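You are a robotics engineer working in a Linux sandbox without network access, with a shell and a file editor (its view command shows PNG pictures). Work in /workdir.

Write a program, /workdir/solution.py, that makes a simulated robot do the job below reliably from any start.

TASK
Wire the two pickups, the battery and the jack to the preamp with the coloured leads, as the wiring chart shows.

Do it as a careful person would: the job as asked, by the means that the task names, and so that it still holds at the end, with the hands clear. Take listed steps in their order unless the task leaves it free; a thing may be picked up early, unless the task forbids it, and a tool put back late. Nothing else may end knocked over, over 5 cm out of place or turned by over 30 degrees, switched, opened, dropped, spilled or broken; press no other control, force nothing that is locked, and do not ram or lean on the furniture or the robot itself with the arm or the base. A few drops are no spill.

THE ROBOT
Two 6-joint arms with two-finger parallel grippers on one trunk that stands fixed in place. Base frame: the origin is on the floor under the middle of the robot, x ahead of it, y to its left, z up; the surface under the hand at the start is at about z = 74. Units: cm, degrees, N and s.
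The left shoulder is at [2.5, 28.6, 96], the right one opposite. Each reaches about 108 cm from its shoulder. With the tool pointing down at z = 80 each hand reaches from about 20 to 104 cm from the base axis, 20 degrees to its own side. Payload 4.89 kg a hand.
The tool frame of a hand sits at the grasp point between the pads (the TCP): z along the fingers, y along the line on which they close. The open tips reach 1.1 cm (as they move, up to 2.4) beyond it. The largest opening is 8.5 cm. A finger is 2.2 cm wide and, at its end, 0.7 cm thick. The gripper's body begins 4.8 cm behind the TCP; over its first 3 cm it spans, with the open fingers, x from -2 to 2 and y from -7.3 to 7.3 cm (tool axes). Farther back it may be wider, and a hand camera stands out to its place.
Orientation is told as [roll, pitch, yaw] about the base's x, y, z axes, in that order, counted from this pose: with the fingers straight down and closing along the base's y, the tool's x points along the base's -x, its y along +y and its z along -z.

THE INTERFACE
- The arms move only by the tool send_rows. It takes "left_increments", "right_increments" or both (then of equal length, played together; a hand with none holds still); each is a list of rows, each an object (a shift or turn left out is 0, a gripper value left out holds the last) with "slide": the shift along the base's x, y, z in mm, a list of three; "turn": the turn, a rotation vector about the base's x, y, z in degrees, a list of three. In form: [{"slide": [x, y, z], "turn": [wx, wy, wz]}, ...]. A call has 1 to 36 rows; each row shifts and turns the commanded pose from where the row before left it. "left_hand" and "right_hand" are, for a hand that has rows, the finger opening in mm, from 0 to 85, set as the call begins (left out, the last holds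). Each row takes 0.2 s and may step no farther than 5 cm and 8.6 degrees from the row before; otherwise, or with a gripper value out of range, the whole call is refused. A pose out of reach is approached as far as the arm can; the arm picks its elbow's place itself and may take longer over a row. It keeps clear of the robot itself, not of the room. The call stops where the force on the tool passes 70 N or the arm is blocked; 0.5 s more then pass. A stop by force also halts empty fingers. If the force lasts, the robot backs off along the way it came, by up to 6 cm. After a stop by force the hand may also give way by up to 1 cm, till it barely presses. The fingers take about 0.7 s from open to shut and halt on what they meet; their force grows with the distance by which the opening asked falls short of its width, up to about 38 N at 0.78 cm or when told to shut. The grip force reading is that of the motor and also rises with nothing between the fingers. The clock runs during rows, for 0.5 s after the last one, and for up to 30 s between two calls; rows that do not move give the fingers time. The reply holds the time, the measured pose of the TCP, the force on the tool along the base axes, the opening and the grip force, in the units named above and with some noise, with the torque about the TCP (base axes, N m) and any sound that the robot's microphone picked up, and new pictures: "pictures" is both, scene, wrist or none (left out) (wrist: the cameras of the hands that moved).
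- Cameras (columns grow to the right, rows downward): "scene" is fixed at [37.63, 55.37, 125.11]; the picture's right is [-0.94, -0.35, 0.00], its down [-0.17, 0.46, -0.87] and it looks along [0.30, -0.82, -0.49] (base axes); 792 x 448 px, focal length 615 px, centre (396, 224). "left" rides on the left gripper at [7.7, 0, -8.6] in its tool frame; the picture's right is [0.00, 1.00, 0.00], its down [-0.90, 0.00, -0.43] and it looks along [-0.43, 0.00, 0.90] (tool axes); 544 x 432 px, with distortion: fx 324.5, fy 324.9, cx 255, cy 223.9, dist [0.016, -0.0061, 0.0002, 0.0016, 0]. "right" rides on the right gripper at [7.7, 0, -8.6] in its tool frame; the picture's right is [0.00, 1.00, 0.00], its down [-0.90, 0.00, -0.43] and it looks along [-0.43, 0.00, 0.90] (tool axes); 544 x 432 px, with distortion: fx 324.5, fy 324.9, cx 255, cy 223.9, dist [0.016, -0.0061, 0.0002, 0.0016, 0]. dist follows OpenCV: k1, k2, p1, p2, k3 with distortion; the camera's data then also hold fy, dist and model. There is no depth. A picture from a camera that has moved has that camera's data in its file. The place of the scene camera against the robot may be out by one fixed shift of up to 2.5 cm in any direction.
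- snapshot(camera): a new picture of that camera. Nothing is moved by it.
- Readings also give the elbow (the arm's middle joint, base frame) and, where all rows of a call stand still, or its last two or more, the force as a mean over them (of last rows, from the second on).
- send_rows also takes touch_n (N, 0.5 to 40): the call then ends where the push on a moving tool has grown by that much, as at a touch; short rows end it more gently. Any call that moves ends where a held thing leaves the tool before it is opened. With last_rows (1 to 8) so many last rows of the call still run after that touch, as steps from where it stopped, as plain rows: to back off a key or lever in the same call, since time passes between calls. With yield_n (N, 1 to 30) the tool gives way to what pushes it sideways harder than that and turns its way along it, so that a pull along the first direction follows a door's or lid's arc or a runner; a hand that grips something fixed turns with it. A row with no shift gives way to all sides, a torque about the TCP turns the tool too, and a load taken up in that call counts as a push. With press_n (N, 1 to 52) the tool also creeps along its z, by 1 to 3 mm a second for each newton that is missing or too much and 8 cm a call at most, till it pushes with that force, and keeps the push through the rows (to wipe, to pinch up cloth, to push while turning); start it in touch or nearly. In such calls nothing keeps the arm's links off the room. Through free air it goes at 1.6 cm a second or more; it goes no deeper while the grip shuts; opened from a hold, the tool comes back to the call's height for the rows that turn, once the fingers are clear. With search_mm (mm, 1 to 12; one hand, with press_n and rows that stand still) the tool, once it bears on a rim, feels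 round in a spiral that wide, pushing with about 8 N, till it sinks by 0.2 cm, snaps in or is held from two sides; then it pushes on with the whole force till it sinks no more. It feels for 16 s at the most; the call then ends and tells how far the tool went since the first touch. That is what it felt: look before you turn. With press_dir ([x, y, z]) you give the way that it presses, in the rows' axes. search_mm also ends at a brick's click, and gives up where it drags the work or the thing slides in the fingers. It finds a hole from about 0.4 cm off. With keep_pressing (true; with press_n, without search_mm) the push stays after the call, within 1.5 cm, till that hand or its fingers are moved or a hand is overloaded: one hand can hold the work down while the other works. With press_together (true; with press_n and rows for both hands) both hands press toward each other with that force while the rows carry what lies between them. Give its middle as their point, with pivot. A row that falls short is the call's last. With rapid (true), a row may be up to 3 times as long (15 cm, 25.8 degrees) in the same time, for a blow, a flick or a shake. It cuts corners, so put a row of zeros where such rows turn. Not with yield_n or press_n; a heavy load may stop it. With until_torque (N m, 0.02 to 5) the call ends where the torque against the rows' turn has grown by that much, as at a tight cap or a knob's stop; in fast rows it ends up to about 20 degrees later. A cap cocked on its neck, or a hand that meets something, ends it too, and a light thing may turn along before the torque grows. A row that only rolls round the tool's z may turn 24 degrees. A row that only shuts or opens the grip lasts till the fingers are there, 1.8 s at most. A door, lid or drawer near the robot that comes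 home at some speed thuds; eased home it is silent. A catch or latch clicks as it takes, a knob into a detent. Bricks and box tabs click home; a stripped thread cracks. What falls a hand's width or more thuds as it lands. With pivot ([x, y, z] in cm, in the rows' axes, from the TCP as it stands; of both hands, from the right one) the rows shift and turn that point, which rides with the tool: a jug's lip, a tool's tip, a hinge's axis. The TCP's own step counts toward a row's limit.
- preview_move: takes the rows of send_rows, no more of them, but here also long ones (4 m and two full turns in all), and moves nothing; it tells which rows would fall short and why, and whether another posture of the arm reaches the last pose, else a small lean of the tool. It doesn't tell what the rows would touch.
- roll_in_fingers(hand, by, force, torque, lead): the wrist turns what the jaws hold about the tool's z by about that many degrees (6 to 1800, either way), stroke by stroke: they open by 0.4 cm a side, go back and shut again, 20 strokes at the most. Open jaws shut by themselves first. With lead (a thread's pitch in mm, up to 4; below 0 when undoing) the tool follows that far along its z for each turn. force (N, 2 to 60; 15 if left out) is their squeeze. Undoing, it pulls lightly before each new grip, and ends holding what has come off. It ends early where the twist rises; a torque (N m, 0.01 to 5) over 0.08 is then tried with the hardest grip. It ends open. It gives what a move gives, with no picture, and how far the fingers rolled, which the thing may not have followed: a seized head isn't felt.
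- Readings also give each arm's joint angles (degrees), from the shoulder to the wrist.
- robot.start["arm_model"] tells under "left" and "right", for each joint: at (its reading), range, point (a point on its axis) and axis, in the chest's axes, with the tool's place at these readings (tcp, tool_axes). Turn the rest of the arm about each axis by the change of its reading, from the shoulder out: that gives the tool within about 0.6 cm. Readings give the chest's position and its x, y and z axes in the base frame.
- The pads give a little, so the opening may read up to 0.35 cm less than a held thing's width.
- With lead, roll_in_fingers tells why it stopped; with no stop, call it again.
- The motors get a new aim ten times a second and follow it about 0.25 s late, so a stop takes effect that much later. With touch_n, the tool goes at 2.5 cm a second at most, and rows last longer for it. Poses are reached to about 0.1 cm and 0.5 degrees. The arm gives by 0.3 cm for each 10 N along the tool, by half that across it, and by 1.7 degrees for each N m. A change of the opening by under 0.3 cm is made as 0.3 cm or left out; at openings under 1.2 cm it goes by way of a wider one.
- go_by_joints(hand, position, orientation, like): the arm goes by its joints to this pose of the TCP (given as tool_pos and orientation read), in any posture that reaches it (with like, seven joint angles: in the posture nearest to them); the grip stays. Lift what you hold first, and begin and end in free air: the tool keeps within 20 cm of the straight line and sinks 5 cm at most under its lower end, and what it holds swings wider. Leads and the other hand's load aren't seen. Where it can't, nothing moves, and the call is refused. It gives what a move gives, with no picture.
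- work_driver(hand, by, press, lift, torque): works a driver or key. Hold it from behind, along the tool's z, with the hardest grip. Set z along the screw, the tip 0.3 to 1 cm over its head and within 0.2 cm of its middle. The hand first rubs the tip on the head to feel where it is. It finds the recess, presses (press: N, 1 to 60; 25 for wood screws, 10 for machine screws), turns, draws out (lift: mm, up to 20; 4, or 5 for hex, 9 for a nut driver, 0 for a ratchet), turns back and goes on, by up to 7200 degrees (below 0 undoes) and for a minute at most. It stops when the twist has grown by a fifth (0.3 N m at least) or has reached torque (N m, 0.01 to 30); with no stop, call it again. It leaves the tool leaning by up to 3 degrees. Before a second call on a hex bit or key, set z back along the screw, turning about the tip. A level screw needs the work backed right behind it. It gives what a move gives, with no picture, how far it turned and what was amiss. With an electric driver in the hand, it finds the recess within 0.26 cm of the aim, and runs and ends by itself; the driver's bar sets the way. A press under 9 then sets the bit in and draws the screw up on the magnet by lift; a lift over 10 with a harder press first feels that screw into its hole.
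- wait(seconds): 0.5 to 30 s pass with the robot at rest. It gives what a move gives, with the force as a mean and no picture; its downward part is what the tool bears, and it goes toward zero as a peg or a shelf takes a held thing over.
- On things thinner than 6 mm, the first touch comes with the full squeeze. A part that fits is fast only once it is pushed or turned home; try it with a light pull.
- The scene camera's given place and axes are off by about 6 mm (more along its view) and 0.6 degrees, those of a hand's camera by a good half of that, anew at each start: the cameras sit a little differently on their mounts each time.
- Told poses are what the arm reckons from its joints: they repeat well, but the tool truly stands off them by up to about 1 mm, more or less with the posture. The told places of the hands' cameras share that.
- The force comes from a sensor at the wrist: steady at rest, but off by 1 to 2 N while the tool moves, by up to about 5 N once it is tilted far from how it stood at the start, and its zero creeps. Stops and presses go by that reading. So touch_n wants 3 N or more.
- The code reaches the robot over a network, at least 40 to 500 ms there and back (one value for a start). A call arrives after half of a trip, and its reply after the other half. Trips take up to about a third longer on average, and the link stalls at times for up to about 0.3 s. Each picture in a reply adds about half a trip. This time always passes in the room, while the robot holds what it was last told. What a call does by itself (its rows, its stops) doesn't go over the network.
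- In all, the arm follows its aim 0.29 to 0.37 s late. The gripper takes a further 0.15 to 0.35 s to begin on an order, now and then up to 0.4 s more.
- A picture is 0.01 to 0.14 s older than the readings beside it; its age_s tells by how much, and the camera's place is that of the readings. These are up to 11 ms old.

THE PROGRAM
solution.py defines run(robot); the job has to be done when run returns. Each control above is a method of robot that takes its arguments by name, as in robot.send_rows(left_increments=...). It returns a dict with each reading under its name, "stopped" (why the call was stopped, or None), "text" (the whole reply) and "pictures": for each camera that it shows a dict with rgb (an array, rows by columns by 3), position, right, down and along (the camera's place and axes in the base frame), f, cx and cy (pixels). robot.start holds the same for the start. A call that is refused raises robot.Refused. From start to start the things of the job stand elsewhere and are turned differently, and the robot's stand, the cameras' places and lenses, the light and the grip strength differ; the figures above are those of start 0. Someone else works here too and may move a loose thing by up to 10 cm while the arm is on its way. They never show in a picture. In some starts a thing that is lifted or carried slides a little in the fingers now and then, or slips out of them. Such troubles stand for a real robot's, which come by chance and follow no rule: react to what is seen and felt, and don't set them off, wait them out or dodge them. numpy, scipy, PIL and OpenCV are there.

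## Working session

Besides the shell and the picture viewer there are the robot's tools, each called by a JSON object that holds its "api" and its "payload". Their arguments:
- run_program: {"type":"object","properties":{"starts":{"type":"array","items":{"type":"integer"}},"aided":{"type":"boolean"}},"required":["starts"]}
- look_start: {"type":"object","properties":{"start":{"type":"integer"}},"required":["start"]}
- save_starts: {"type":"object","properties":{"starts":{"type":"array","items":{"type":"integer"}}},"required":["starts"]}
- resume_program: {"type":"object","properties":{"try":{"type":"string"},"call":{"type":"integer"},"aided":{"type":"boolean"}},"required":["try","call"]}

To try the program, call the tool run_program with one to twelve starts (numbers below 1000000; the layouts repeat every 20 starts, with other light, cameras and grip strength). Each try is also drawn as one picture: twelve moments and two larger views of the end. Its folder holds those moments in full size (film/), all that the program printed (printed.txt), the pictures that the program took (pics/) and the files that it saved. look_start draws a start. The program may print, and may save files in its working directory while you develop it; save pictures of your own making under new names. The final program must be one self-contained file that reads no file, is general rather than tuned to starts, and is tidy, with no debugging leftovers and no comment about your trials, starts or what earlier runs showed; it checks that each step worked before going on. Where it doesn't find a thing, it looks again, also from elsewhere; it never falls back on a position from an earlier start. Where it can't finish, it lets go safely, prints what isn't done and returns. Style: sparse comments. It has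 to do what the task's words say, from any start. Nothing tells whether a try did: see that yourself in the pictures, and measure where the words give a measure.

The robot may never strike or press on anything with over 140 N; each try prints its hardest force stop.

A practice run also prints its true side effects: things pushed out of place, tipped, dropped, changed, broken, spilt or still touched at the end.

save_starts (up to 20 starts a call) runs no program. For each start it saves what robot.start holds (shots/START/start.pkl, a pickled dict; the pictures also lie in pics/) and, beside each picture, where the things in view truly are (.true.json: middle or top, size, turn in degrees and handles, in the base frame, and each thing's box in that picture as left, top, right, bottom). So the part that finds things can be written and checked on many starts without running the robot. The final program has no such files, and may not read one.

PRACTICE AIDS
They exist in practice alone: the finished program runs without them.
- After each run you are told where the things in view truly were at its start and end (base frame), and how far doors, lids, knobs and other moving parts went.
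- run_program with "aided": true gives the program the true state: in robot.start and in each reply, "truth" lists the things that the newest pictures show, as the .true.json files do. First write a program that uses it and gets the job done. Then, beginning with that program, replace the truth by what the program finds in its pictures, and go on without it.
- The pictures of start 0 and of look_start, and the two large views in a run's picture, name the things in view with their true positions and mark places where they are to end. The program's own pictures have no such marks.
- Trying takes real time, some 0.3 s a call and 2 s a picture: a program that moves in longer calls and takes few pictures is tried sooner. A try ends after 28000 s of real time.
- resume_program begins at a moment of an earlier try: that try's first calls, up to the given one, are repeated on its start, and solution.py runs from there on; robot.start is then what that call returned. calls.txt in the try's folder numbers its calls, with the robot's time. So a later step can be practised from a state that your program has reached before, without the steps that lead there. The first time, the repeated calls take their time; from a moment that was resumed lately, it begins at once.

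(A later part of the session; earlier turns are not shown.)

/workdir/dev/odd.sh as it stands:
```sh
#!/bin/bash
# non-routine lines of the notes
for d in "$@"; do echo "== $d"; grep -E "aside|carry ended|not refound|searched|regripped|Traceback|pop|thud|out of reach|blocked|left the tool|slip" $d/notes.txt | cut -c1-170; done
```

{"api": "run_program", "payload": {"starts": [63,64,65,68,69,70,71,74], "aided": true}}

```text
start 63: the program ran to its end; ended at 1159 s after 374 calls; force stops 0; side effects: none; picture: runs/026_start63/film.png
truly, at the start (base frame, cm): green lead middle [58.9, -13.8, 74.2]; green plug middle [69.6, -10.6, 74.5], turned -86.0 degrees; green plug middle [70.0, -15.4, 74.5], turned -86.0 degrees; red lead middle [63.5, 2.7, 74.2]; red plug middle [74.5, 0.6, 74.5], turned -113.0 degrees; red plug middle [72.6, -3.8, 74.5], turned -113.0 degrees; yellow lead middle [57.1, 20.5, 74.2]; yellow plug middle [68.3, 20.5, 74.5], turned -102.0 degrees; yellow plug middle [67.3, 15.8, 74.5], turned -102.0 degrees; blue lead middle [57.8, 10.6, 74.2]; blue plug middle [69.0, 10.9, 74.5], turned -100.0 degrees; blue plug middle [68.1, 6.2, 74.5], turned -103.0 degrees; knurled ring nut middle [67.4, 38.5, 75.8], turned 90.0 degrees; knurled ring nut middle [71.8, 38.5, 75.8], turned 90.0 degrees; brass washer middle [67.4, 44.1, 75.7], turned 90.0 degrees; knurled ring nut middle [76.2, 38.5, 75.8], turned 90.0 degrees
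truly, at the end (base frame, cm): green lead middle [69.8, 14.9, 75.5]; green plug middle [80.4, 18.5, 77.3], turned -90.0 degrees; green plug middle [80.4, 10.1, 77.3], turned -90.0 degrees; red lead middle [70.9, 17.1, 75.5]; red plug middle [80.4, 27.5, 77.3], turned -90.0 degrees; red plug middle [80.4, 6.7, 77.3], turned -91.0 degrees; yellow lead middle [70.9, -7.0, 75.4]; yellow plug middle [80.4, 3.3, 77.3], turned -90.0 degrees; yellow plug middle [80.4, -17.2, 77.3], turned -90.0 degrees; blue lead middle [69.8, -4.9, 75.6]; blue plug middle [80.4, -8.5, 77.3], turned 90.0 degrees; blue plug middle [80.4, -0.1, 77.3], turned 89.0 degrees; wiring chart middle [99.6, 7.3, 87.3], turned -91.0 degrees; brass base plate middle [63.3, -61.5, 76.6], turned -90.0 degrees; knurled ring nut middle [71.8, 38.5, 75.8], turned 90.0 degrees; alnico bar middle [70.8, -61.5, 75.8], turned -90.0 degrees
All four leads are connected.
374 calls 127 pictures 15 scenes

start 64: the program ran to its end; ended at 995 s after 330 calls; force stops 0; side effects: none; picture: runs/026_start64/film.png
truly, at the start (base frame, cm): green lead middle [58.6, -9.3, 74.2]; green plug middle [69.8, -10.1, 74.5], turned -106.0 degrees; green plug middle [68.5, -14.7, 74.5], turned -106.0 degrees; red lead middle [60.8, 1.9, 74.2]; red plug middle [71.8, 3.9, 74.5], turned -92.0 degrees; red plug middle [71.6, -0.9, 74.5], turned -92.0 degrees; yellow lead middle [64.3, 19.7, 74.2]; yellow plug middle [75.2, 22.2, 74.5], turned -89.0 degrees; yellow plug middle [75.3, 17.4, 74.5], turned -89.0 degrees; blue lead middle [60.3, 10.8, 74.2]; blue plug middle [71.2, 13.4, 74.5], turned -89.0 degrees; blue plug middle [71.3, 8.6, 74.5], turned -89.0 degrees; knurled ring nut middle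 [67.4, 38.5, 75.8], turned 90.0 degrees; knurled ring nut middle [71.8, 38.5, 75.8], turned 90.0 degrees; brass washer middle [67.4, 44.1, 75.7], turned 90.0 degrees; knurled ring nut middle [76.2, 38.5, 75.8], turned 90.0 degrees
truly, at the end (base frame, cm): green lead middle [69.8, 15.0, 75.5]; green plug middle [80.4, 18.5, 77.3], turned -90.0 degrees; green plug middle [80.4, 10.1, 77.3], turned -90.0 degrees; red lead middle [70.9, 17.2, 75.4]; red plug middle [80.4, 27.5, 77.3], turned -90.0 degrees; red plug middle [80.4, 6.7, 77.3], turned -90.0 degrees; yellow lead middle [70.9, -6.7, 75.5]; yellow plug middle [80.4, 3.3, 77.3], turned -90.0 degrees; yellow plug middle [80.4, -17.2, 77.3], turned -90.0 degrees; blue lead middle [69.8, -3.8, 75.5]; blue plug middle [80.4, -0.1, 77.3], turned -90.0 degrees; blue plug middle [80.4, -8.5, 77.3], turned -90.0 degrees; brass base plate middle [63.3, -61.5, 76.6], turned -90.0 degrees; wiring chart middle [100.1, 3.0, 87.3], turned -90.0 degrees; knurled ring nut middle [67.4, 38.5, 75.8], turned 90.0 degrees; knurled ring nut middle [71.8, 38.5, 75.8], turned 90.0 degrees
All four leads are connected.
330 calls 108 pictures 13 scenes

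start 65: the program ran to its end; ended at 992 s after 326 calls; force stops 0; side effects: none; picture: runs/026_start65/film.png
truly, at the start (base frame, cm): green lead middle [62.8, -31.2, 74.2]; green plug middle [71.5, -24.2, 74.5], turned -64.0 degrees; green plug middle [73.7, -28.5, 74.5], turned -64.0 degrees; red lead middle [61.1, -16.2, 74.2]; red plug middle [71.2, -11.4, 74.5], turned -77.0 degrees; red plug middle [72.3, -16.1, 74.5], turned -77.0 degrees; yellow lead middle [59.6, 14.5, 74.2]; yellow plug middle [70.7, 14.0, 74.5], turned -105.0 degrees; yellow plug middle [69.5, 9.3, 74.5], turned -105.0 degrees; blue lead middle [63.9, 5.5, 74.2]; blue plug middle [74.4, 1.7, 74.5], turned -122.0 degrees; blue plug middle [71.9, -2.4, 74.5], turned -122.0 degrees; knurled ring nut middle [67.4, 28.5, 75.8], turned 90.0 degrees; knurled ring nut middle [71.8, 28.5, 75.8], turned 90.0 degrees; knurled ring nut middle [76.2, 28.5, 75.8], turned 90.0 degrees; brass washer middle [67.4, 34.1, 75.7], turned 90.0 degrees
truly, at the end (base frame, cm): green lead middle [76.6, 3.8, 76.4]; green plug middle [80.4, 0.1, 77.3], turned -87.0 degrees; green plug middle [80.4, 8.5, 77.3], turned -90.0 degrees; red lead middle [70.9, 7.1, 75.5]; red plug middle [80.4, 17.5, 77.3], turned -90.0 degrees; red plug middle [80.4, -3.3, 77.3], turned -90.0 degrees; yellow lead middle [70.9, -17.0, 75.4]; yellow plug middle [80.4, -6.7, 77.3], turned -90.0 degrees; yellow plug middle [80.4, -27.2, 77.3], turned -90.0 degrees; blue lead middle [69.8, -13.6, 75.6]; blue plug middle [80.4, -10.1, 77.3], turned -90.0 degrees; blue plug middle [80.4, -18.5, 77.3], turned -90.0 degrees; wiring chart middle [99.5, -4.6, 87.3], turned -92.0 degrees; brass base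 plate middle [63.3, -71.5, 76.6], turned -90.0 degrees; knurled ring nut middle [67.4, 28.5, 75.8], turned 90.0 degrees; knurled ring nut middle [71.8, 28.5, 75.8], turned 90.0 degrees
All four leads are connected.
326 calls 100 pictures 11 scenes

start 68: the program ran to its end; ended at 1095 s after 355 calls; force stops 0; side effects: none; picture: runs/026_start68/film.png
truly, at the start (base frame, cm): green lead middle [60.5, -12.3, 74.2]; green plug middle [71.7, -12.6, 74.5], turned -104.0 degrees; green plug middle [70.6, -17.3, 74.5], turned -104.0 degrees; red lead middle [61.1, 0.3, 74.4]; red plug middle [72.1, -1.6, 74.5], turned -108.0 degrees; red plug middle [70.7, -5.1, 74.5], turned -108.0 degrees; yellow lead middle [60.7, 19.7, 74.2]; yellow plug middle [71.3, 16.4, 74.5], turned -120.0 degrees; yellow plug middle [68.9, 12.2, 74.5], turned -120.0 degrees; blue lead middle [64.1, 5.1, 74.2]; blue plug middle [74.9, 7.6, 74.5], turned -88.0 degrees; blue plug middle [75.1, 2.8, 74.5], turned -94.0 degrees; knurled ring nut middle [67.4, 33.5, 75.8], turned 90.0 degrees; brass washer middle [67.4, 39.1, 75.7], turned 90.0 degrees; knurled ring nut middle [71.8, 33.5, 75.8], turned 90.0 degrees; brass washer middle [71.8, 39.1, 75.7], turned 90.0 degrees
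truly, at the end (base frame, cm): green lead middle [69.8, 9.8, 75.5]; green plug middle [80.4, 13.5, 77.3], turned -90.0 degrees; green plug middle [80.4, 5.1, 77.3], turned -90.0 degrees; red lead middle [70.9, 12.2, 75.4]; red plug middle [80.4, 22.5, 77.3], turned -90.0 degrees; red plug middle [80.4, 1.7, 77.3], turned -90.0 degrees; yellow lead middle [70.9, -12.0, 75.8]; yellow plug middle [80.4, -22.2, 77.3], turned 90.0 degrees; yellow plug middle [80.4, -1.7, 77.3], turned 90.0 degrees; blue lead middle [69.9, -10.7, 75.6]; blue plug middle [80.4, -5.1, 77.3], turned -90.0 degrees; blue plug middle [80.4, -13.5, 77.3], turned -90.0 degrees; wiring chart middle [99.0, -0.1, 87.3], turned -91.0 degrees; brass base plate middle [63.3, -66.5, 76.6], turned -90.0 degrees; knurled ring nut middle [71.8, 33.5, 75.8], turned 90.0 degrees; knurled ring nut middle [76.2, 33.5, 75.8], turned 90.0 degrees
All four leads are connected.
355 calls 115 pictures 14 scenes

start 69: the program ran to its end; ended at 1042 s after 316 calls; force stops 0; side effects: none; picture: runs/026_start69/film.png
truly, at the start (base frame, cm): green lead middle [55.2, -20.4, 74.2]; green plug middle [65.4, -15.9, 74.5], turned -79.0 degrees; green plug middle [66.4, -20.6, 74.5], turned -79.0 degrees; red lead middle [55.1, -4.8, 74.2]; red plug middle [63.7, 2.3, 74.5], turned -63.0 degrees; red plug middle [65.9, -1.9, 74.5], turned -63.0 degrees; yellow lead middle [49.1, 21.3, 74.2]; yellow plug middle [58.8, 26.8, 74.5], turned -73.0 degrees; yellow plug middle [60.2, 22.2, 74.5], turned -73.0 degrees; blue lead middle [53.8, 12.6, 74.2]; blue plug middle [65.0, 13.9, 74.5], turned -95.0 degrees; blue plug middle [64.5, 9.2, 74.5], turned -95.0 degrees; knurled ring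 nut middle [57.4, 38.5, 75.8], turned 90.0 degrees; knurled ring nut middle [61.8, 38.5, 75.8], turned 90.0 degrees; knurled ring nut middle [66.2, 38.5, 75.8], turned 90.0 degrees; brass washer middle [57.4, 44.1, 75.7], turned 90.0 degrees
truly, at the end (base frame, cm): green lead middle [59.7, 14.5, 75.5]; green plug middle [70.4, 18.5, 77.3], turned -90.0 degrees; green plug middle [70.4, 10.1, 77.3], turned -90.0 degrees; red lead middle [60.9, 17.0, 75.4]; red plug middle [70.4, 27.5, 77.3], turned -90.0 degrees; red plug middle [70.4, 6.7, 77.3], turned -91.0 degrees; yellow lead middle [60.8, -6.7, 75.8]; yellow plug middle [70.4, 3.3, 77.3], turned -90.0 degrees; yellow plug middle [70.4, -17.2, 77.3], turned -90.0 degrees; blue lead middle [59.9, -3.4, 75.5]; blue plug middle [70.4, -8.5, 77.3], turned 90.0 degrees; blue plug middle [70.4, -0.1, 77.3], turned 90.0 degrees; brass base plate middle [53.3, -61.5, 76.6], turned -90.0 degrees; alnico bar middle [60.8, -61.5, 75.8], turned -90.0 degrees; wiring chart middle [89.4, 5.0, 87.3], turned -90.0 degrees; knurled ring nut middle [61.8, 38.5, 75.8], turned 90.0 degrees
All four leads are connected.
316 calls 101 pictures 12 scenes

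start 70: the program ran to its end; ended at 1089 s after 375 calls; force stops 0; side effects: none; picture: runs/026_start70/film.png
truly, at the start (base frame, cm): green lead middle [68.3, -19.8, 74.2]; green plug middle [79.0, -16.4, 74.5], turned -84.0 degrees; green plug middle [79.5, -21.1, 74.5], turned -84.0 degrees; red lead middle [66.8, -10.9, 74.2]; red plug middle [76.0, -4.5, 74.5], turned -67.0 degrees; red plug middle [77.8, -8.9, 74.5], turned -67.0 degrees; yellow lead middle [69.5, 21.1, 74.2]; yellow plug middle [80.1, 24.6, 74.5], turned -84.0 degrees; yellow plug middle [80.6, 19.8, 74.5], turned -84.0 degrees; blue lead middle [70.6, 4.3, 74.2]; blue plug middle [80.5, 9.5, 74.5], turned -75.0 degrees; blue plug middle [81.8, 4.8, 74.5], turned -75.0 degrees; knurled ring nut middle [72.4, 33.5, 75.8], turned 90.0 degrees; brass washer middle [72.4, 39.1, 75.7], turned 90.0 degrees; knurled ring nut middle [76.8, 33.5, 75.8], turned 90.0 degrees; brass washer middle [76.8, 39.1, 75.7], turned 90.0 degrees
truly, at the end (base frame, cm): green lead middle [74.8, 9.9, 75.6]; green plug middle [85.4, 13.5, 77.3], turned -90.0 degrees; green plug middle [85.4, 5.1, 77.3], turned -90.0 degrees; red lead middle [75.9, 12.0, 75.3]; red plug middle [85.4, 22.5, 77.3], turned -90.0 degrees; red plug middle [85.4, 1.7, 77.3], turned -90.0 degrees; yellow lead middle [76.0, -11.9, 75.4]; yellow plug middle [85.4, -1.7, 77.3], turned -90.0 degrees; yellow plug middle [85.4, -22.2, 77.3], turned -90.0 degrees; blue lead middle [74.8, -8.7, 75.2]; blue plug middle [85.3, -5.1, 77.3], turned -90.0 degrees; blue plug middle [85.4, -13.5, 77.3], turned -90.0 degrees; wiring chart middle [104.2, -1.3, 87.3], turned -93.0 degrees; brass base plate middle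 [68.3, -66.5, 76.6], turned -90.0 degrees; knurled ring nut middle [76.8, 33.5, 75.8], turned 90.0 degrees; knurled ring nut middle [81.2, 33.5, 75.8], turned 90.0 degrees
All four leads are connected.
375 calls 122 pictures 14 scenes

start 71: the program ran to its end; ended at 1213 s after 409 calls; force stops 0; side effects: none; picture: runs/026_start71/film.png
truly, at the start (base frame, cm): green lead middle [56.4, -18.6, 74.2]; green plug middle [67.5, -19.4, 74.5], turned -107.0 degrees; green plug middle [66.2, -24.0, 74.5], turned -107.0 degrees; red lead middle [53.3, -4.7, 74.2]; red plug middle [63.7, -4.8, 74.5], turned -103.0 degrees; red plug middle [64.0, -9.9, 74.5], turned -112.0 degrees; yellow lead middle [57.1, 18.8, 74.2]; yellow plug middle [68.2, 17.2, 74.5], turned -111.0 degrees; yellow plug middle [66.5, 12.7, 74.5], turned -111.0 degrees; blue lead middle [55.9, 3.3, 74.2]; blue plug middle [66.6, 7.3, 74.5], turned -80.0 degrees; blue plug middle [66.8, 2.7, 74.5], turned -83.0 degrees; knurled ring nut middle [62.4, 28.5, 75.8], turned 90.0 degrees; knurled ring nut middle [66.8, 28.5, 75.8], turned 90.0 degrees; brass washer middle [62.4, 34.1, 75.7], turned 90.0 degrees; knurled ring nut middle [71.2, 28.5, 75.8], turned 90.0 degrees
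truly, at the end (base frame, cm): green lead middle [64.8, 4.8, 75.5]; green plug middle [75.4, 8.5, 77.3], turned -90.0 degrees; red lead middle [66.0, 7.2, 75.4]; red plug middle [75.4, 17.5, 77.3], turned -90.0 degrees; yellow lead middle [66.0, -17.1, 75.2]; yellow plug middle [75.4, -27.2, 77.3], turned -90.0 degrees; blue lead middle [64.7, -14.2, 75.5]; blue plug middle [75.4, -10.1, 77.3], turned -90.0 degrees; blue plug middle [75.4, -18.5, 77.3], turned -90.0 degrees; wiring chart middle [93.7, -2.9, 87.3], turned -91.0 degrees; brass base plate middle [58.3, -71.5, 76.6], turned -90.0 degrees; alnico bar middle [65.8, -71.5, 75.8], turned -90.0 degrees; knurled ring nut middle [66.8, 28.5, 75.8], turned 90.0 degrees; knurled ring nut middle [71.2, 28.5, 75.8], turned 90.0 degrees
All four leads are connected.
409 calls 127 pictures 14 scenes

start 74: the program ran to its end; ended at 1065 s after 338 calls; force stops 0; side effects: none; picture: runs/026_start74/film.png
truly, at the start (base frame, cm): green lead middle [65.0, -26.4, 74.2]; green plug middle [73.6, -19.2, 74.5], turned -63.0 degrees; green plug middle [75.8, -23.5, 74.5], turned -63.0 degrees; red lead middle [61.3, -15.0, 74.2]; red plug middle [70.8, -9.2, 74.5], turned -71.0 degrees; red plug middle [72.4, -13.7, 74.5], turned -71.0 degrees; yellow lead middle [62.9, 15.8, 74.2]; yellow plug middle [74.0, 15.1, 74.5], turned -106.0 degrees; yellow plug middle [72.7, 10.5, 74.5], turned -106.0 degrees; blue lead middle [60.6, 1.9, 74.2]; blue plug middle [71.6, -0.5, 74.5], turned -115.0 degrees; blue plug middle [69.5, -4.9, 74.5], turned -115.0 degrees; knurled ring nut middle [67.4, 28.5, 75.8], turned 90.0 degrees; knurled ring nut middle [71.8, 28.5, 75.8], turned 90.0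 degrees; brass washer middle [67.4, 34.1, 75.7], turned 90.0 degrees; knurled ring nut middle [76.2, 28.5, 75.8], turned 90.0 degrees
truly, at the end (base frame, cm): green lead middle [69.8, 4.8, 75.5]; green plug middle [80.4, 8.5, 77.3], turned -90.0 degrees; green plug middle [80.4, 0.1, 77.3], turned -90.0 degrees; red lead middle [70.9, 7.2, 75.4]; red plug middle [80.4, 17.5, 77.3], turned -90.0 degrees; red plug middle [80.4, -3.3, 77.3], turned -90.0 degrees; yellow lead middle [71.0, -16.8, 75.3]; yellow plug middle [80.4, -6.7, 77.3], turned -90.0 degrees; yellow plug middle [80.4, -27.2, 77.3], turned -90.0 degrees; blue lead middle [69.8, -15.0, 75.4]; blue plug middle [80.4, -10.1, 77.3], turned -90.0 degrees; blue plug middle [80.4, -18.5, 77.3], turned -90.0 degrees; wiring chart middle [98.4, -7.8, 87.3], turned -90.0 degrees; brass base plate middle [63.3, -71.5, 76.6], turned -90.0 degrees; knurled ring nut middle [67.4, 28.5, 75.8], turned 90.0 degrees; knurled ring nut middle [71.8, 28.5, 75.8], turned 90.0 degrees
All four leads are connected.
338 calls 111 pictures 13 scenes
```

```bash
cd /workdir && cat final.sh build.sh && dev/odd.sh runs/026_* | head -120
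```

```text
#!/bin/bash
# the clean solution: sources without the note() lines
cd /workdir; cat src/[a-z]_*.py | grep -vE '^\s*note(_scene)?\(' > solution.py; python3 -m py_compile solution.py && wc -l solution.py; grep -n "note\|_tb" solution.py; python3 -m pyflakes solution.py 2>/dev/null; awk 'length>130' solution.py | wc -l
#!/bin/bash
cd /workdir; cat src/[a-z]_*.py dev/hook.py > solution.py; python3 -m py_compile solution.py && wc -l solution.py
== runs/026_start63
[52 183s]    * heard: thud
[53 185s] INJECTED slip at [64.95,7.53,107.54]
[53 185s] carry ended False 0.00 [-0.31,0.41,-1.05]
[70 231s] aside blue [-11.11,10.65,0.0,0.0]
[88 288s]    * heard: thud
[89 289s] INJECTED slip at [64.62,15.07,118.54]
[89 289s] carry ended False 0.00 [0.06,0.49,-0.48]
[104 331s] aside blue [-23.82,13.82,0.0,0.0]
[151 517s] searched 0.85 -1.20
[201 660s] searched 1.46 -2.20
[221 716s] searched 1.01 -1.70
[303 965s] aside blue [-8.42,-12.64,0.0,0.0]
== runs/026_start64
[51 182s] aside yellow [-14.16,16.58,0.0,0.0]
[146 474s]    * heard: thud
[147 476s] INJECTED slip at [68.92,-9.7,86.17]
[147 476s] carry ended False 0.00 [0.28,-0.19,-0.12]
[160 508s]    * heard: thud
[161 510s] INJECTED slip at [69.67,-9.91,85.87]
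[161 510s] carry ended False 0.00 [0.23,-0.17,-0.18]
== runs/026_start65
[55 216s]    * heard: thud
[56 218s] INJECTED slip at [52.08,-47.19,101.16]
[123 428s]    * heard: thud
[124 430s] INJECTED slip at [61.48,-9.31,105.17]
[201 667s] searched 1.12 -3.10
[258 833s] searched 0.65 -1.00
[279 875s] regripped 0.72
== runs/026_start68
[151 492s]    * heard: thud
[152 493s] INJECTED slip at [69.68,-4.09,83.49]
[152 493s] carry ended False 0.00 [-0.41,-0.1,0.22]
[191 608s]    * heard: thud
[192 610s] INJECTED slip at [68.65,-25.04,120.9]
[207 653s] aside yellow [-16.57,-32.97,0.0,0.0]
[283 891s] aside blue [-18.76,-5.21,0.0,0.0]
== runs/026_start69
[132 471s] searched 1.57 -2.60
[176 607s]    * heard: thud
[177 609s] INJECTED slip at [57.76,12.47,120.93]
[193 674s]    * heard: thud
[194 676s] INJECTED slip at [53.6,-16.35,120.9]
== runs/026_start70
[30 105s]    * heard: thud
[31 107s] INJECTED slip at [72.08,-22.21,120.84]
[47 165s] aside yellow [-12.73,14.27,0.0,0.0]
[71 255s]    * heard: thud
[72 257s] INJECTED slip at [61.49,-51.15,119.94]
[137 446s] aside green [-9.77,-10.48,0.0,0.0]
[213 685s] searched 0.73 -1.60
[262 801s] aside yellow [-18.08,-44.22,0.0,0.0]
[278 846s] aside yellow [-15.83,-44.97,0.0,0.0]
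[307 938s] searched 0.90 -1.90
[326 975s] regripped 0.76
== runs/026_start71
[58 226s] INJECTED slip at [71.52,-42.04,82.33]
[77 300s] INJECTED slip at [71.29,-3.18,83.85]
[88 328s] aside red [-7.5,2.25,0.0,0.0]
[115 423s] searched 0.67 -0.90
[135 464s] regripped 0.73
[237 738s] aside yellow [-7.5,-34.5,0.0,0.0]
[256 789s] aside yellow [-7.5,-34.5,0.0,0.0]
[284 886s] searched 0.82 -0.80
[303 926s] regripped 0.76
[359 1091s] searched 0.98 -2.50
== runs/026_start74
[53 200s]    * heard: thud
[54 202s] INJECTED slip at [64.42,10.5,121.04]
[72 267s] aside yellow [-23.26,17.23,0.0,0.0]
[214 710s]    * heard: thud
[215 711s] INJECTED slip at [72.66,-46.96,102.25]
[215 711s] carry ended False 0.00 [0.85,0.4,1.33]
[261 852s] searched 0.85 -1.10
```

```bash
cd /workdir && ./final.sh && wc solution.py && sed -n 1,420p solution.py
```

```text
1203 solution.py
7
 1203  6974 59029 solution.py
"""Wires the pickups, the battery and the jack to the preamp. Lengths in cm, angles in degrees."""
from dataclasses import dataclass, field, replace
from functools import cached_property

import cv2
import numpy as np
from scipy.optimize import least_squares
from scipy.spatial.transform import Rotation

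# Board frame: on the table under the middle of the preamp's face, x into the sockets, y to the left.
# For each socket: its y, and how its hole and its rim stand out from the face round it.
SOCKETS = {
    "jack": (-22.2, -0.6, 0.6),
    "bridge pickup": (-13.5, -0.2, 1.0),
    "preamp BRIDGE": (-5.1, -0.4, 1.0),
    "preamp OUT": (-1.7, -0.4, 1.0),
    "preamp 9 V": (1.7, -0.4, 1.0),
    "preamp NECK": (5.1, -0.4, 1.0),
    "neck pickup": (13.5, -1.0, -0.2),
    "battery": (22.5, -0.2, 1.0),
}
SOCKET_HEIGHT = 3.27
HOLE_RADIUS, RIM_RADIUS = 0.185, 0.245
CHART_SCALE = 0.82      # the chart behind the board draws a plug in each socket, in a row like the real one

# Patches of the board: x range, y range, height, and log colour against the bench (red/green, blue/green, green).
BOARD_PATCHES = [
    ((0.3, 5.7), (-7.1, 7.1), 4.7, (-0.8, 0.25, -0.5)),
    ((0.3, 3.4), (9.4, 17.6), 4.3, (-0.15, 0.25, 0.3)),
    ((0.3, 3.4), (-17.6, -9.4), 4.3, (-0.2, 0.45, -1.1)),
    ((0.3, 2.9), (20.2, 24.8), 4.6, (-0.2, 0.5, -1.1)),
    ((0.3, 2.9), (-24.2, -20.2), 4.6, (-0.25, 0.5, -0.5)),
    ((-0.2, -0.2), (-25.5, 25.5), 0.4, (0.35, 0.0, -1.1)),
    ((-0.2, -0.2), (-25.5, 25.5), 1.9, (0.35, 0.0, -1.1)),
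    ((-3.0, -0.6), (-25.5, 25.5), 0.0, (0.0, 0.0, 0.0)),
]

# Log colour against the bench (red/green, blue/green) of each lead, and of the side table that joins it on the right.
HUES = {"red": (0.8, 0.22), "green": (-0.88, -0.18), "blue": (-0.62, 0.86), "yellow": (-0.1, -0.6)}
SIDE_HUE = np.float32([-0.41, 0.21])
SIDE_TABLE = -30.0

# Along a plug, from its middle toward the pin.
BOOT_END, BODY_BACK, BODY_FRONT, PIN_TIP = -2.5, -1.5, 1.1, 2.5
BODY_RADIUS, BOOT_RADIUS, CORD_RADIUS = 0.5, 0.36, 0.18
CORD_LENGTH, CORD_STEP = 33.0, 0.75

UP = np.array([0.0, 0.0, 1.0])


def heading(yaw):
    return Rotation.from_euler("z", yaw, degrees=True).as_matrix()


def wrap(angle):
    return (angle + 180) % 360 - 180


def grid(*axes):
    return np.stack(np.meshgrid(*axes, indexing="ij"), -1)


def lattice(*axes):
    return grid(*axes).reshape(-1, len(axes))


def span(low, high, step):
    return np.linspace(low, high, int(round((high - low) / step)) + 1)


def placed(points, poses):
    """Points of a thing's own frame in the base frame, for each pose (x, y, z, yaw)."""
    poses = np.asarray(poses, float)[..., None, :]
    cos, sin = np.cos(np.radians(poses[..., 3])), np.sin(np.radians(poses[..., 3]))
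    x, y, z = np.atleast_2d(points).T
    return poses[..., :3] + np.stack([cos * x - sin * y, sin * x + cos * y, z + 0 * cos], -1)


def ahead(pose, along):
    return np.concatenate([placed([along, 0, 0], pose)[..., 0, :], pose[..., 3:]], -1)


def distance(a, b):
    """Seen from above."""
    return np.linalg.norm(a[..., :2] - b[..., :2], axis=-1)


def climb(score, pose, steps, rounds):
    """The pose near the given one with the best score, by ever finer grids."""
    offsets = lattice(*[np.arange(-2, 3) * step if step else [0.0] for step in steps])
    for level in range(rounds):
        poses = pose + offsets / 2 ** level
        scores = score(poses)
        pose = poses[scores.argmax()]
    return pose, scores.max()


class Camera:
    """What has been learnt about a hand's camera."""

    def __init__(self):
        self.mount = np.zeros(6)
        self.bench = np.array([200.0, 160.0, 103.0])


class View:
    """One picture of a hand's camera."""

    def __init__(self, picture, camera, opening=8.5):
        self.picture, self.camera, self.opening = picture, camera, opening
        self.rgb = picture["rgb"].astype(np.float32)
        self.told_axes = Rotation.from_matrix(np.column_stack([picture[k] for k in ("right", "down", "along")]))

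    def pose(self, mount=None):
        mount = self.camera.mount if mount is None else mount
        axes = self.told_axes * Rotation.from_rotvec(mount[3:], degrees=True)
        return self.picture["position"] + self.told_axes.apply(mount[:3]), axes.as_matrix()

    def project(self, points, mount=None):
        origin, axes = self.pose(mount)
        local = (np.asarray(points) - origin) @ axes
        x, y = np.moveaxis(np.clip(local[..., :2] / np.maximum(local[..., 2:], 0.1), -1.5, 1.5), -1, 0)
        lens = self.picture
        k1, k2, p1, p2, k3 = lens.get("dist", np.zeros(5))
        r2 = x * x + y * y
        radial = 1 + r2 * (k1 + r2 * (k2 + r2 * k3))
        u = x * radial + 2 * p1 * x * y + p2 * (r2 + 2 * x * x)
        v = y * radial + 2 * p2 * x * y + p1 * (r2 + 2 * y * y)
        return np.stack([lens["f"] * u + lens["cx"], lens.get("fy", lens["f"]) * v + lens["cy"]], -1)

    def sample(self, layer, points):
        pixels = self.project(points).astype(np.float32)
        flat = np.resize(pixels, (pixels.size // 2000 + 1, 1000, 2))
        values = cv2.remap(layer, flat, None, cv2.INTER_LINEAR).reshape(-1, *layer.shape[2:])
        return values[:pixels.size // 2].reshape(*pixels.shape[:-1], *layer.shape[2:])

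    def on_level(self, point, height):
        """The place at that height which the picture shows in line with the point."""
        origin, _ = self.pose()
        return origin + (point - origin) * (height - origin[2]) / (point[2] - origin[2])

    @cached_property
    def clear(self):
        """1 where the fingers don't hide the room."""
        mask = np.ones(self.rgb.shape[:2], np.float32)
        lens, half = self.picture, self.opening / 2
        tip = 2.5 - 1.3 * (self.opening / 8.5) ** 3
        for side in (-1, 1):
            corners = np.array([(x, side * y, z) for x in (-1.4, 1.4) for y, z in
                                ((half - 0.3, tip), (half + 1.3, tip), (half - 0.3, -3.0), (half + 5.0, -3.0))])
            local = (corners - [7.7, 0, -8.6]) @ np.array([[0, 1, 0], [-0.902, 0, -0.431], [-0.431, 0, 0.902]]).T
            pixels = local[:, :2] / local[:, 2:] * lens["f"] + [lens["cx"], lens["cy"]]
            cv2.fillConvexPoly(mask, cv2.convexHull(pixels.astype(np.int32)), 0.0)
        return mask

    def log_colour(self, rgb):
        """Against the bench: red/green, blue/green and green."""
        floor = 0.05 * self.camera.bench[1]
        red, green, blue = np.moveaxis(np.log((rgb + floor) / (self.camera.bench + floor)), -1, 0)
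        return np.stack([red - green, blue - green, green], -1).astype(np.float32)

    @cached_property
    def tint(self):
        return self.log_colour(cv2.GaussianBlur(self.rgb, (0, 0), 0.6))

    @cached_property
    def surround(self):
        small = cv2.resize(self.picture["rgb"], None, fx=0.25, fy=0.25, interpolation=cv2.INTER_AREA)
        return cv2.resize(cv2.medianBlur(small, 17), self.rgb.shape[1::-1]).astype(np.float32) + 1

    @cached_property
    def dark(self):
        return np.clip((0.8 - self.rgb.max(-1) / self.surround.max(-1)) / 0.5, 0, 1)

    @cached_property
    def on_side_table(self):
        return np.uint8(np.linalg.norm(self.log_colour(self.surround)[..., :2] - SIDE_HUE, axis=-1) < 0.15)

    @cached_property
    def hues(self):
        """For each lead, how much of each pixel shows its colour."""
        ground = self.on_side_table[..., None] * SIDE_HUE
        seen = (self.tint[..., :2] - ground).view(np.complex64)[..., 0]
        layers = {}
        for colour, hue in HUES.items():
            ratio = seen / (np.float32(hue) - ground).view(np.complex64)[..., 0]
            along, across = ratio.real, np.abs(ratio.imag)
            layers[colour] = np.clip((along - 0.15) / 0.6, 0, 1) * np.clip(2 - 4 * across / np.maximum(along, 0.5), 0, 1)
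        lit = self.rgb[..., :2].sum(-1) / self.surround[..., :2].sum(-1)
        layers["yellow"] *= np.clip((lit - 0.6) / 0.3, 0, 1)
        return layers

    @cached_property
    def clutter(self):
        """1 where something other than a bare top shows."""
        ground = cv2.dilate(self.on_side_table, np.ones((17, 17)))[..., None] * SIDE_HUE
        apart = np.minimum(*[np.linalg.norm(self.tint[..., :2] - hue, axis=-1) for hue in (0, ground)])
        return np.clip((apart - 0.16) / 0.2, 0, 1)

    def foreign(self, colour):
        """How much of each pixel shows another lead. Against the bench, grey looks half blue."""
        return np.max([np.clip(3 * layer - 1.8, 0, 1) if other == "blue" else layer
                       for other, layer in self.hues.items() if other != colour], 0)


class Board:
    """Its pose is fitted, together with the cameras' mounts, to sightings of its sockets and touches on the table."""

    def __init__(self, pose):
        self.pose = np.array(pose, float)
        self.guess = self.pose.copy()
        self.sightings, self.touches = [], []
        self.colours = {}

    @property
    def table(self):
        return self.pose[2]

    @property
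    def yaw(self):
        return self.pose[3]

    def to_base(self, point):
        return self.pose[:3] + np.asarray(point, float) @ heading(self.yaw).T

    def to_board(self, point):
        return (point - self.pose[:3]) @ heading(self.yaw)

    def socket(self, name):
        return self.to_base([0, SOCKETS[name][0], SOCKET_HEIGHT])

    def seat(self, name):
        """The pose of a plug that is home in the socket."""
        return np.array([*self.to_base([-BODY_FRONT, SOCKETS[name][0], SOCKET_HEIGHT]), self.yaw])

    def sockets_of(self, colour):
        return [name for name in SOCKETS if self.colours[name] == colour]

    def half_of(self, colour):
        """1 if the lead belongs on the left half of the board, else -1."""
        return np.sign(sum(SOCKETS[name][0] for name in self.sockets_of(colour)))

    def read_chart(self, view):
        """Takes each socket's colour from the chart, and tells whether that was clear."""
        marks = lattice([0], [CHART_SCALE * y for y, _, _ in SOCKETS.values()], [0])
        inks = cv2.GaussianBlur(np.dstack([view.hues[colour] for colour in HUES]), (0, 0), 1.5)

        def contrast(poses):
            left, middle, right = (view.sample(inks, self.to_base(placed(marks + [0, y, 0], poses))) for y in (1.4, 0, -1.4))
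            return middle - np.maximum(left, right)

        def score(poses):
            return contrast(poses).max(-1).clip(0, 0.5).sum(-1)

        poses = lattice(span(12, 28, 1), span(-15, 15, 0.4), span(11, 18, 1), span(-12, 12, 4))
        found = contrast(climb(score, poses[score(poses).argmax()], (0.5, 0.2, 0.5, 2), 2)[0])
        self.colours = {name: list(HUES)[index] for name, index in zip(SOCKETS, found.argmax(-1))}
        return found.max(-1).min() > 0.25 and all(len(self.sockets_of(colour)) == 2 for colour in HUES)

    def rim_match(self, view, name, reach, step=0.025):
        """How well the picture fits the socket at each shift (y, z) over its face."""
        origin, _ = view.pose()
        centre = self.socket(name)
        _, hole, rim = SOCKETS[name]
        near, wide = span(-0.375, 0.375, step), span(-0.375 - reach, 0.375 + reach, step)
        radius = np.linalg.norm(grid(near, near), axis=-1)
        pattern = np.select([radius < HOLE_RADIUS, radius < RIM_RADIUS], [hole, rim]).astype(np.float32)
        patch = view.sample(view.rgb, centre + grid([0.0], wide, wide)[0] @ heading(self.yaw).T) @ np.float32([1, 0.2, 0.5])
        pixel = np.linalg.norm(centre - origin) / view.picture["f"] / step
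        patterns = [cv2.GaussianBlur(pattern, (0, 0), blur * pixel) for blur in (0.7, 1.3)]
        return np.max([cv2.matchTemplate(patch, p, cv2.TM_CCOEFF_NORMED) for p in patterns], 0)

    def shows(self, view, name):
        centre = self.socket(name)
        sight = centre - view.pose()[0]
        face_on = sight @ heading(self.yaw)[:, 0] / np.linalg.norm(sight)
        return face_on > 0.45 and view.sample(view.clear, centre + lattice([0], [-0.5, 0.5], [-0.5, 0.5])).min() > 0.99

    def find_socket(self, view, name, reach, shift=(0, 0)):
        """Where on its face the picture shows the socket, within reach of the given shift."""
        wide = reach + np.abs(shift).max()
        match = self.rim_match(view, name, wide)
        shifts = grid(*[np.linspace(-wide, wide, len(match))] * 2)
        allowed = np.linalg.norm(shifts - shift, axis=-1) < reach - 0.03
        i, j = np.unravel_index(np.where(allowed, match, -1).argmax(), match.shape)
        near = match[i - 1:i + 2, j - 1:j + 2]
        if match[i, j] < max(0.6, near.max()):
            return None
        fine = np.array([(a - c) / (2 * (a - 2 * b + c) - 1e-9) for a, b, c in (near[:, 1], near[1])])
        return self.socket(name) + heading(self.yaw) @ [0, *(shifts[i, j] + fine * 2 * wide / (len(match) - 1))]

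    def sight(self, view, reach):
        """Takes in the sockets that the picture shows, and tells how many."""
        names = [name for name in SOCKETS if self.shows(view, name)]
        if len(names) < 2:
            return 0
        total = sum(self.rim_match(view, name, reach).clip(0.2, 1) for name in names)
        shift = (np.array(np.unravel_index(total.argmax(), total.shape)) / (len(total) - 1) * 2 - 1) * reach
        found = {name: self.find_socket(view, name, 0.3, shift) for name in names}
        pixels = {name: view.project(point) for name, point in found.items() if point is not None}
        if len(pixels) < 2:
            return 0
        self.sightings.append((view, pixels))
        self.fit()
        return len(pixels)

    def fit(self):
        cameras = list({id(view.camera): view.camera for view, _ in self.sightings}.values())

        def errors(values):
            pose, mounts = values[:4], values[4:].reshape(-1, 6)
            parts = [(pose - self.guess) / [2, 2, 0.4, 3], mounts.ravel() / 0.3, (pose[2] - np.array(self.touches)) / 0.06]
            for view, pixels in self.sightings:
                points = placed([[0, SOCKETS[name][0], SOCKET_HEIGHT] for name in pixels], pose)
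                parts.append((view.project(points, mounts[cameras.index(view.camera)]) - list(pixels.values())).ravel() / 0.6)
            return np.concatenate(parts)

        values = least_squares(errors, np.concatenate([self.pose] + [c.mount for c in cameras]), loss="soft_l1", f_scale=2).x
        self.pose = values[:4]
        for camera, mount in zip(cameras, values[4:].reshape(-1, 6)):
            camera.mount = mount


def find_board(view, table):
    """Rough pose of the board, and the share of the colours' variation that it explains."""
    points, tints = [], []
    for xs, ys, height, tint in BOARD_PATCHES:
        patch = lattice(span(*xs, 1.2), span(*ys, 1.5), [height])
        points.append(patch)
        tints.append(np.tile(tint, (len(patch), 1)))
    points, tints = np.vstack(points), np.vstack(tints).astype(np.float32)
    layer = np.dstack([cv2.GaussianBlur(view.tint, (0, 0), 1.5), view.clear])

    def score(poses):
        seen = view.sample(layer, placed(points, poses))
        misfit = ((seen[..., :3] - tints) ** 2 @ np.float32([4, 4, 1])).clip(0, 1)
        return (seen[..., 3] * (1 - misfit) + (1 - seen[..., 3]) * 0.35).mean(-1)

    poses = lattice(span(55, 100, 1.0), span(-30, 30, 2.0), [table], span(-20, 20, 4.0))
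    best = poses[np.concatenate([score(part) for part in np.array_split(poses, 20)]).argmax()]
    return climb(score, best, (0.5, 1.0, 0, 2.0), 4)


def plug_score(view, colour, poses):
    """How well a level plug at each pose fits the picture: about 1 at best."""
    def mean(layer, along, aside, height):
        return view.sample(layer, placed(lattice(along, aside, [height]), poses)).mean(-1)

    hue = view.hues[colour]
    body = mean(hue, span(BODY_BACK + 0.1, BODY_FRONT - 0.1, 0.2), [-0.33, 0, 0.33], 0.3)
    boot = mean(view.dark * (1 - hue), span(BOOT_END + 0.15, BODY_BACK - 0.1, 0.15), [-0.13, 0.13], 0.25)
    cord = mean(hue, span(BOOT_END - 0.6, BOOT_END - 0.2, 0.2), [0], 0.0)
    flanks = mean(hue, span(BODY_BACK, BODY_FRONT, 0.65), [-0.75, 0.75], 0.0)
    ahead = mean(hue, span(BODY_FRONT + 0.1, BODY_FRONT + 0.9, 0.2), [-0.15, 0.15], 0.4)
    return np.sqrt(body * (0.1 + 0.75 * boot + 0.15 * cord)) * body - 0.3 * flanks - 0.3 * ahead


def find_plugs(view, colour, places):
    """Score and pose of the plugs of that colour that lie at some of the places, the clearest first."""
    disc = lattice([-0.3, 0, 0.3], [-0.3, 0, 0.3], [0.3])
    places = places[view.sample(view.hues[colour] * view.clear, places[:, None] + disc).mean(-1) > 0.5]
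    plugs = []
    if len(places):
        yaws = span(-180, 165, 15)
        poses = np.column_stack([np.repeat(places, len(yaws), 0), np.tile(yaws, len(places))])
        scores = np.concatenate([plug_score(view, colour, part) for part in np.array_split(poses, len(poses) // 5000 + 1)])
        while scores.max() > 0.2 and len(plugs) < 5:
            start = poses[scores.argmax()]
            pose, score = climb(lambda p: plug_score(view, colour, p), start, (0.15, 0.15, 0, 5), 3)
            scores[(distance(poses, start) < 0.9) & (np.abs(wrap(poses[:, 3] - start[3])) < 120)] = 0
            if score > 0.35 and not any(distance(pose, p) < 0.9 and abs(wrap(pose[3] - p[3])) < 120 for _, p in plugs):
                plugs.append((score, pose))
    return sorted(plugs, key=lambda plug: -plug[0])


def trace_cord(view, colour, pose):
    """Poses along the cord that leaves the plug at that pose, each heading back toward the plug."""
    turns = span(-28, 28, 7)
    paths = ahead(pose, BOOT_END)[None, None]
    scores = np.zeros(1)
    for _ in range(round(CORD_LENGTH / CORD_STEP)):
        poses = np.repeat(paths[:, -1], len(turns), 0)
        bends = np.tile(turns, len(paths))
        poses[:, 3] += bends
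        points = placed(lattice([-0.5 * CORD_STEP, -CORD_STEP], [0], [0]), poses)
        poses[:, :3] = points[:, 1]
        scores = np.repeat(scores, len(turns)) + view.sample(view.hues[colour], points).mean(-1) - (bends / 70) ** 2
        order = np.argsort(-scores)
        _, first = np.unique(np.round(poses[order] / [0.2, 0.2, 1, 10]), axis=0, return_index=True)
        kept = order[np.sort(first)[:150]]
        paths, scores = np.concatenate([paths[kept // len(turns)], poses[kept, None]], 1), scores[kept]
    return paths[0]


def cord_score(view, colour, poses):
    def mean(aside):
        return view.sample(view.hues[colour], placed(lattice(span(-1.1, 1.1, 0.275), aside, [0]), poses)).mean(-1)

    return mean([-0.12, 0, 0.12]) - 0.5 * mean([-0.35, 0.35])


def crowding(views, colour, pose, inner=1.1):
    """How much lies in the way of fingers that come down round the pose: 0 to 1."""
    along = span(-1.2, 1.2, 0.3)
    space = placed(lattice(along, span(-1.6, 1.6, 0.2), span(0, 3.2, 0.4)), pose)
    soles = placed(lattice(along, np.outer([-1, 1], span(inner, 1.6, 0.25)).ravel(), [0]), pose)
    found = []
    for points, layer in ((space, lambda view: view.foreign(colour)), (soles, lambda view: view.clutter)):
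        seen = np.array([view.sample(view.clear, points) > 0.99 for view in views])
        taken = np.where(seen, [view.sample(layer(view), points) for view in views], 1).min(0) * seen.any(0)
        found.append(np.sort(taken)[-3:].mean())
    return max(found)


def body_shifts(view, colour, pose):
    """How far ahead of their places at that pose the picture shows the two ends of a plug's body."""
    shifts = span(-1.8, 1.8, 0.03)

    def steps(along, height):
        hue = view.sample(view.hues[colour], placed(lattice(along + shifts, [-0.15, 0, 0.15], [height]), pose))
```

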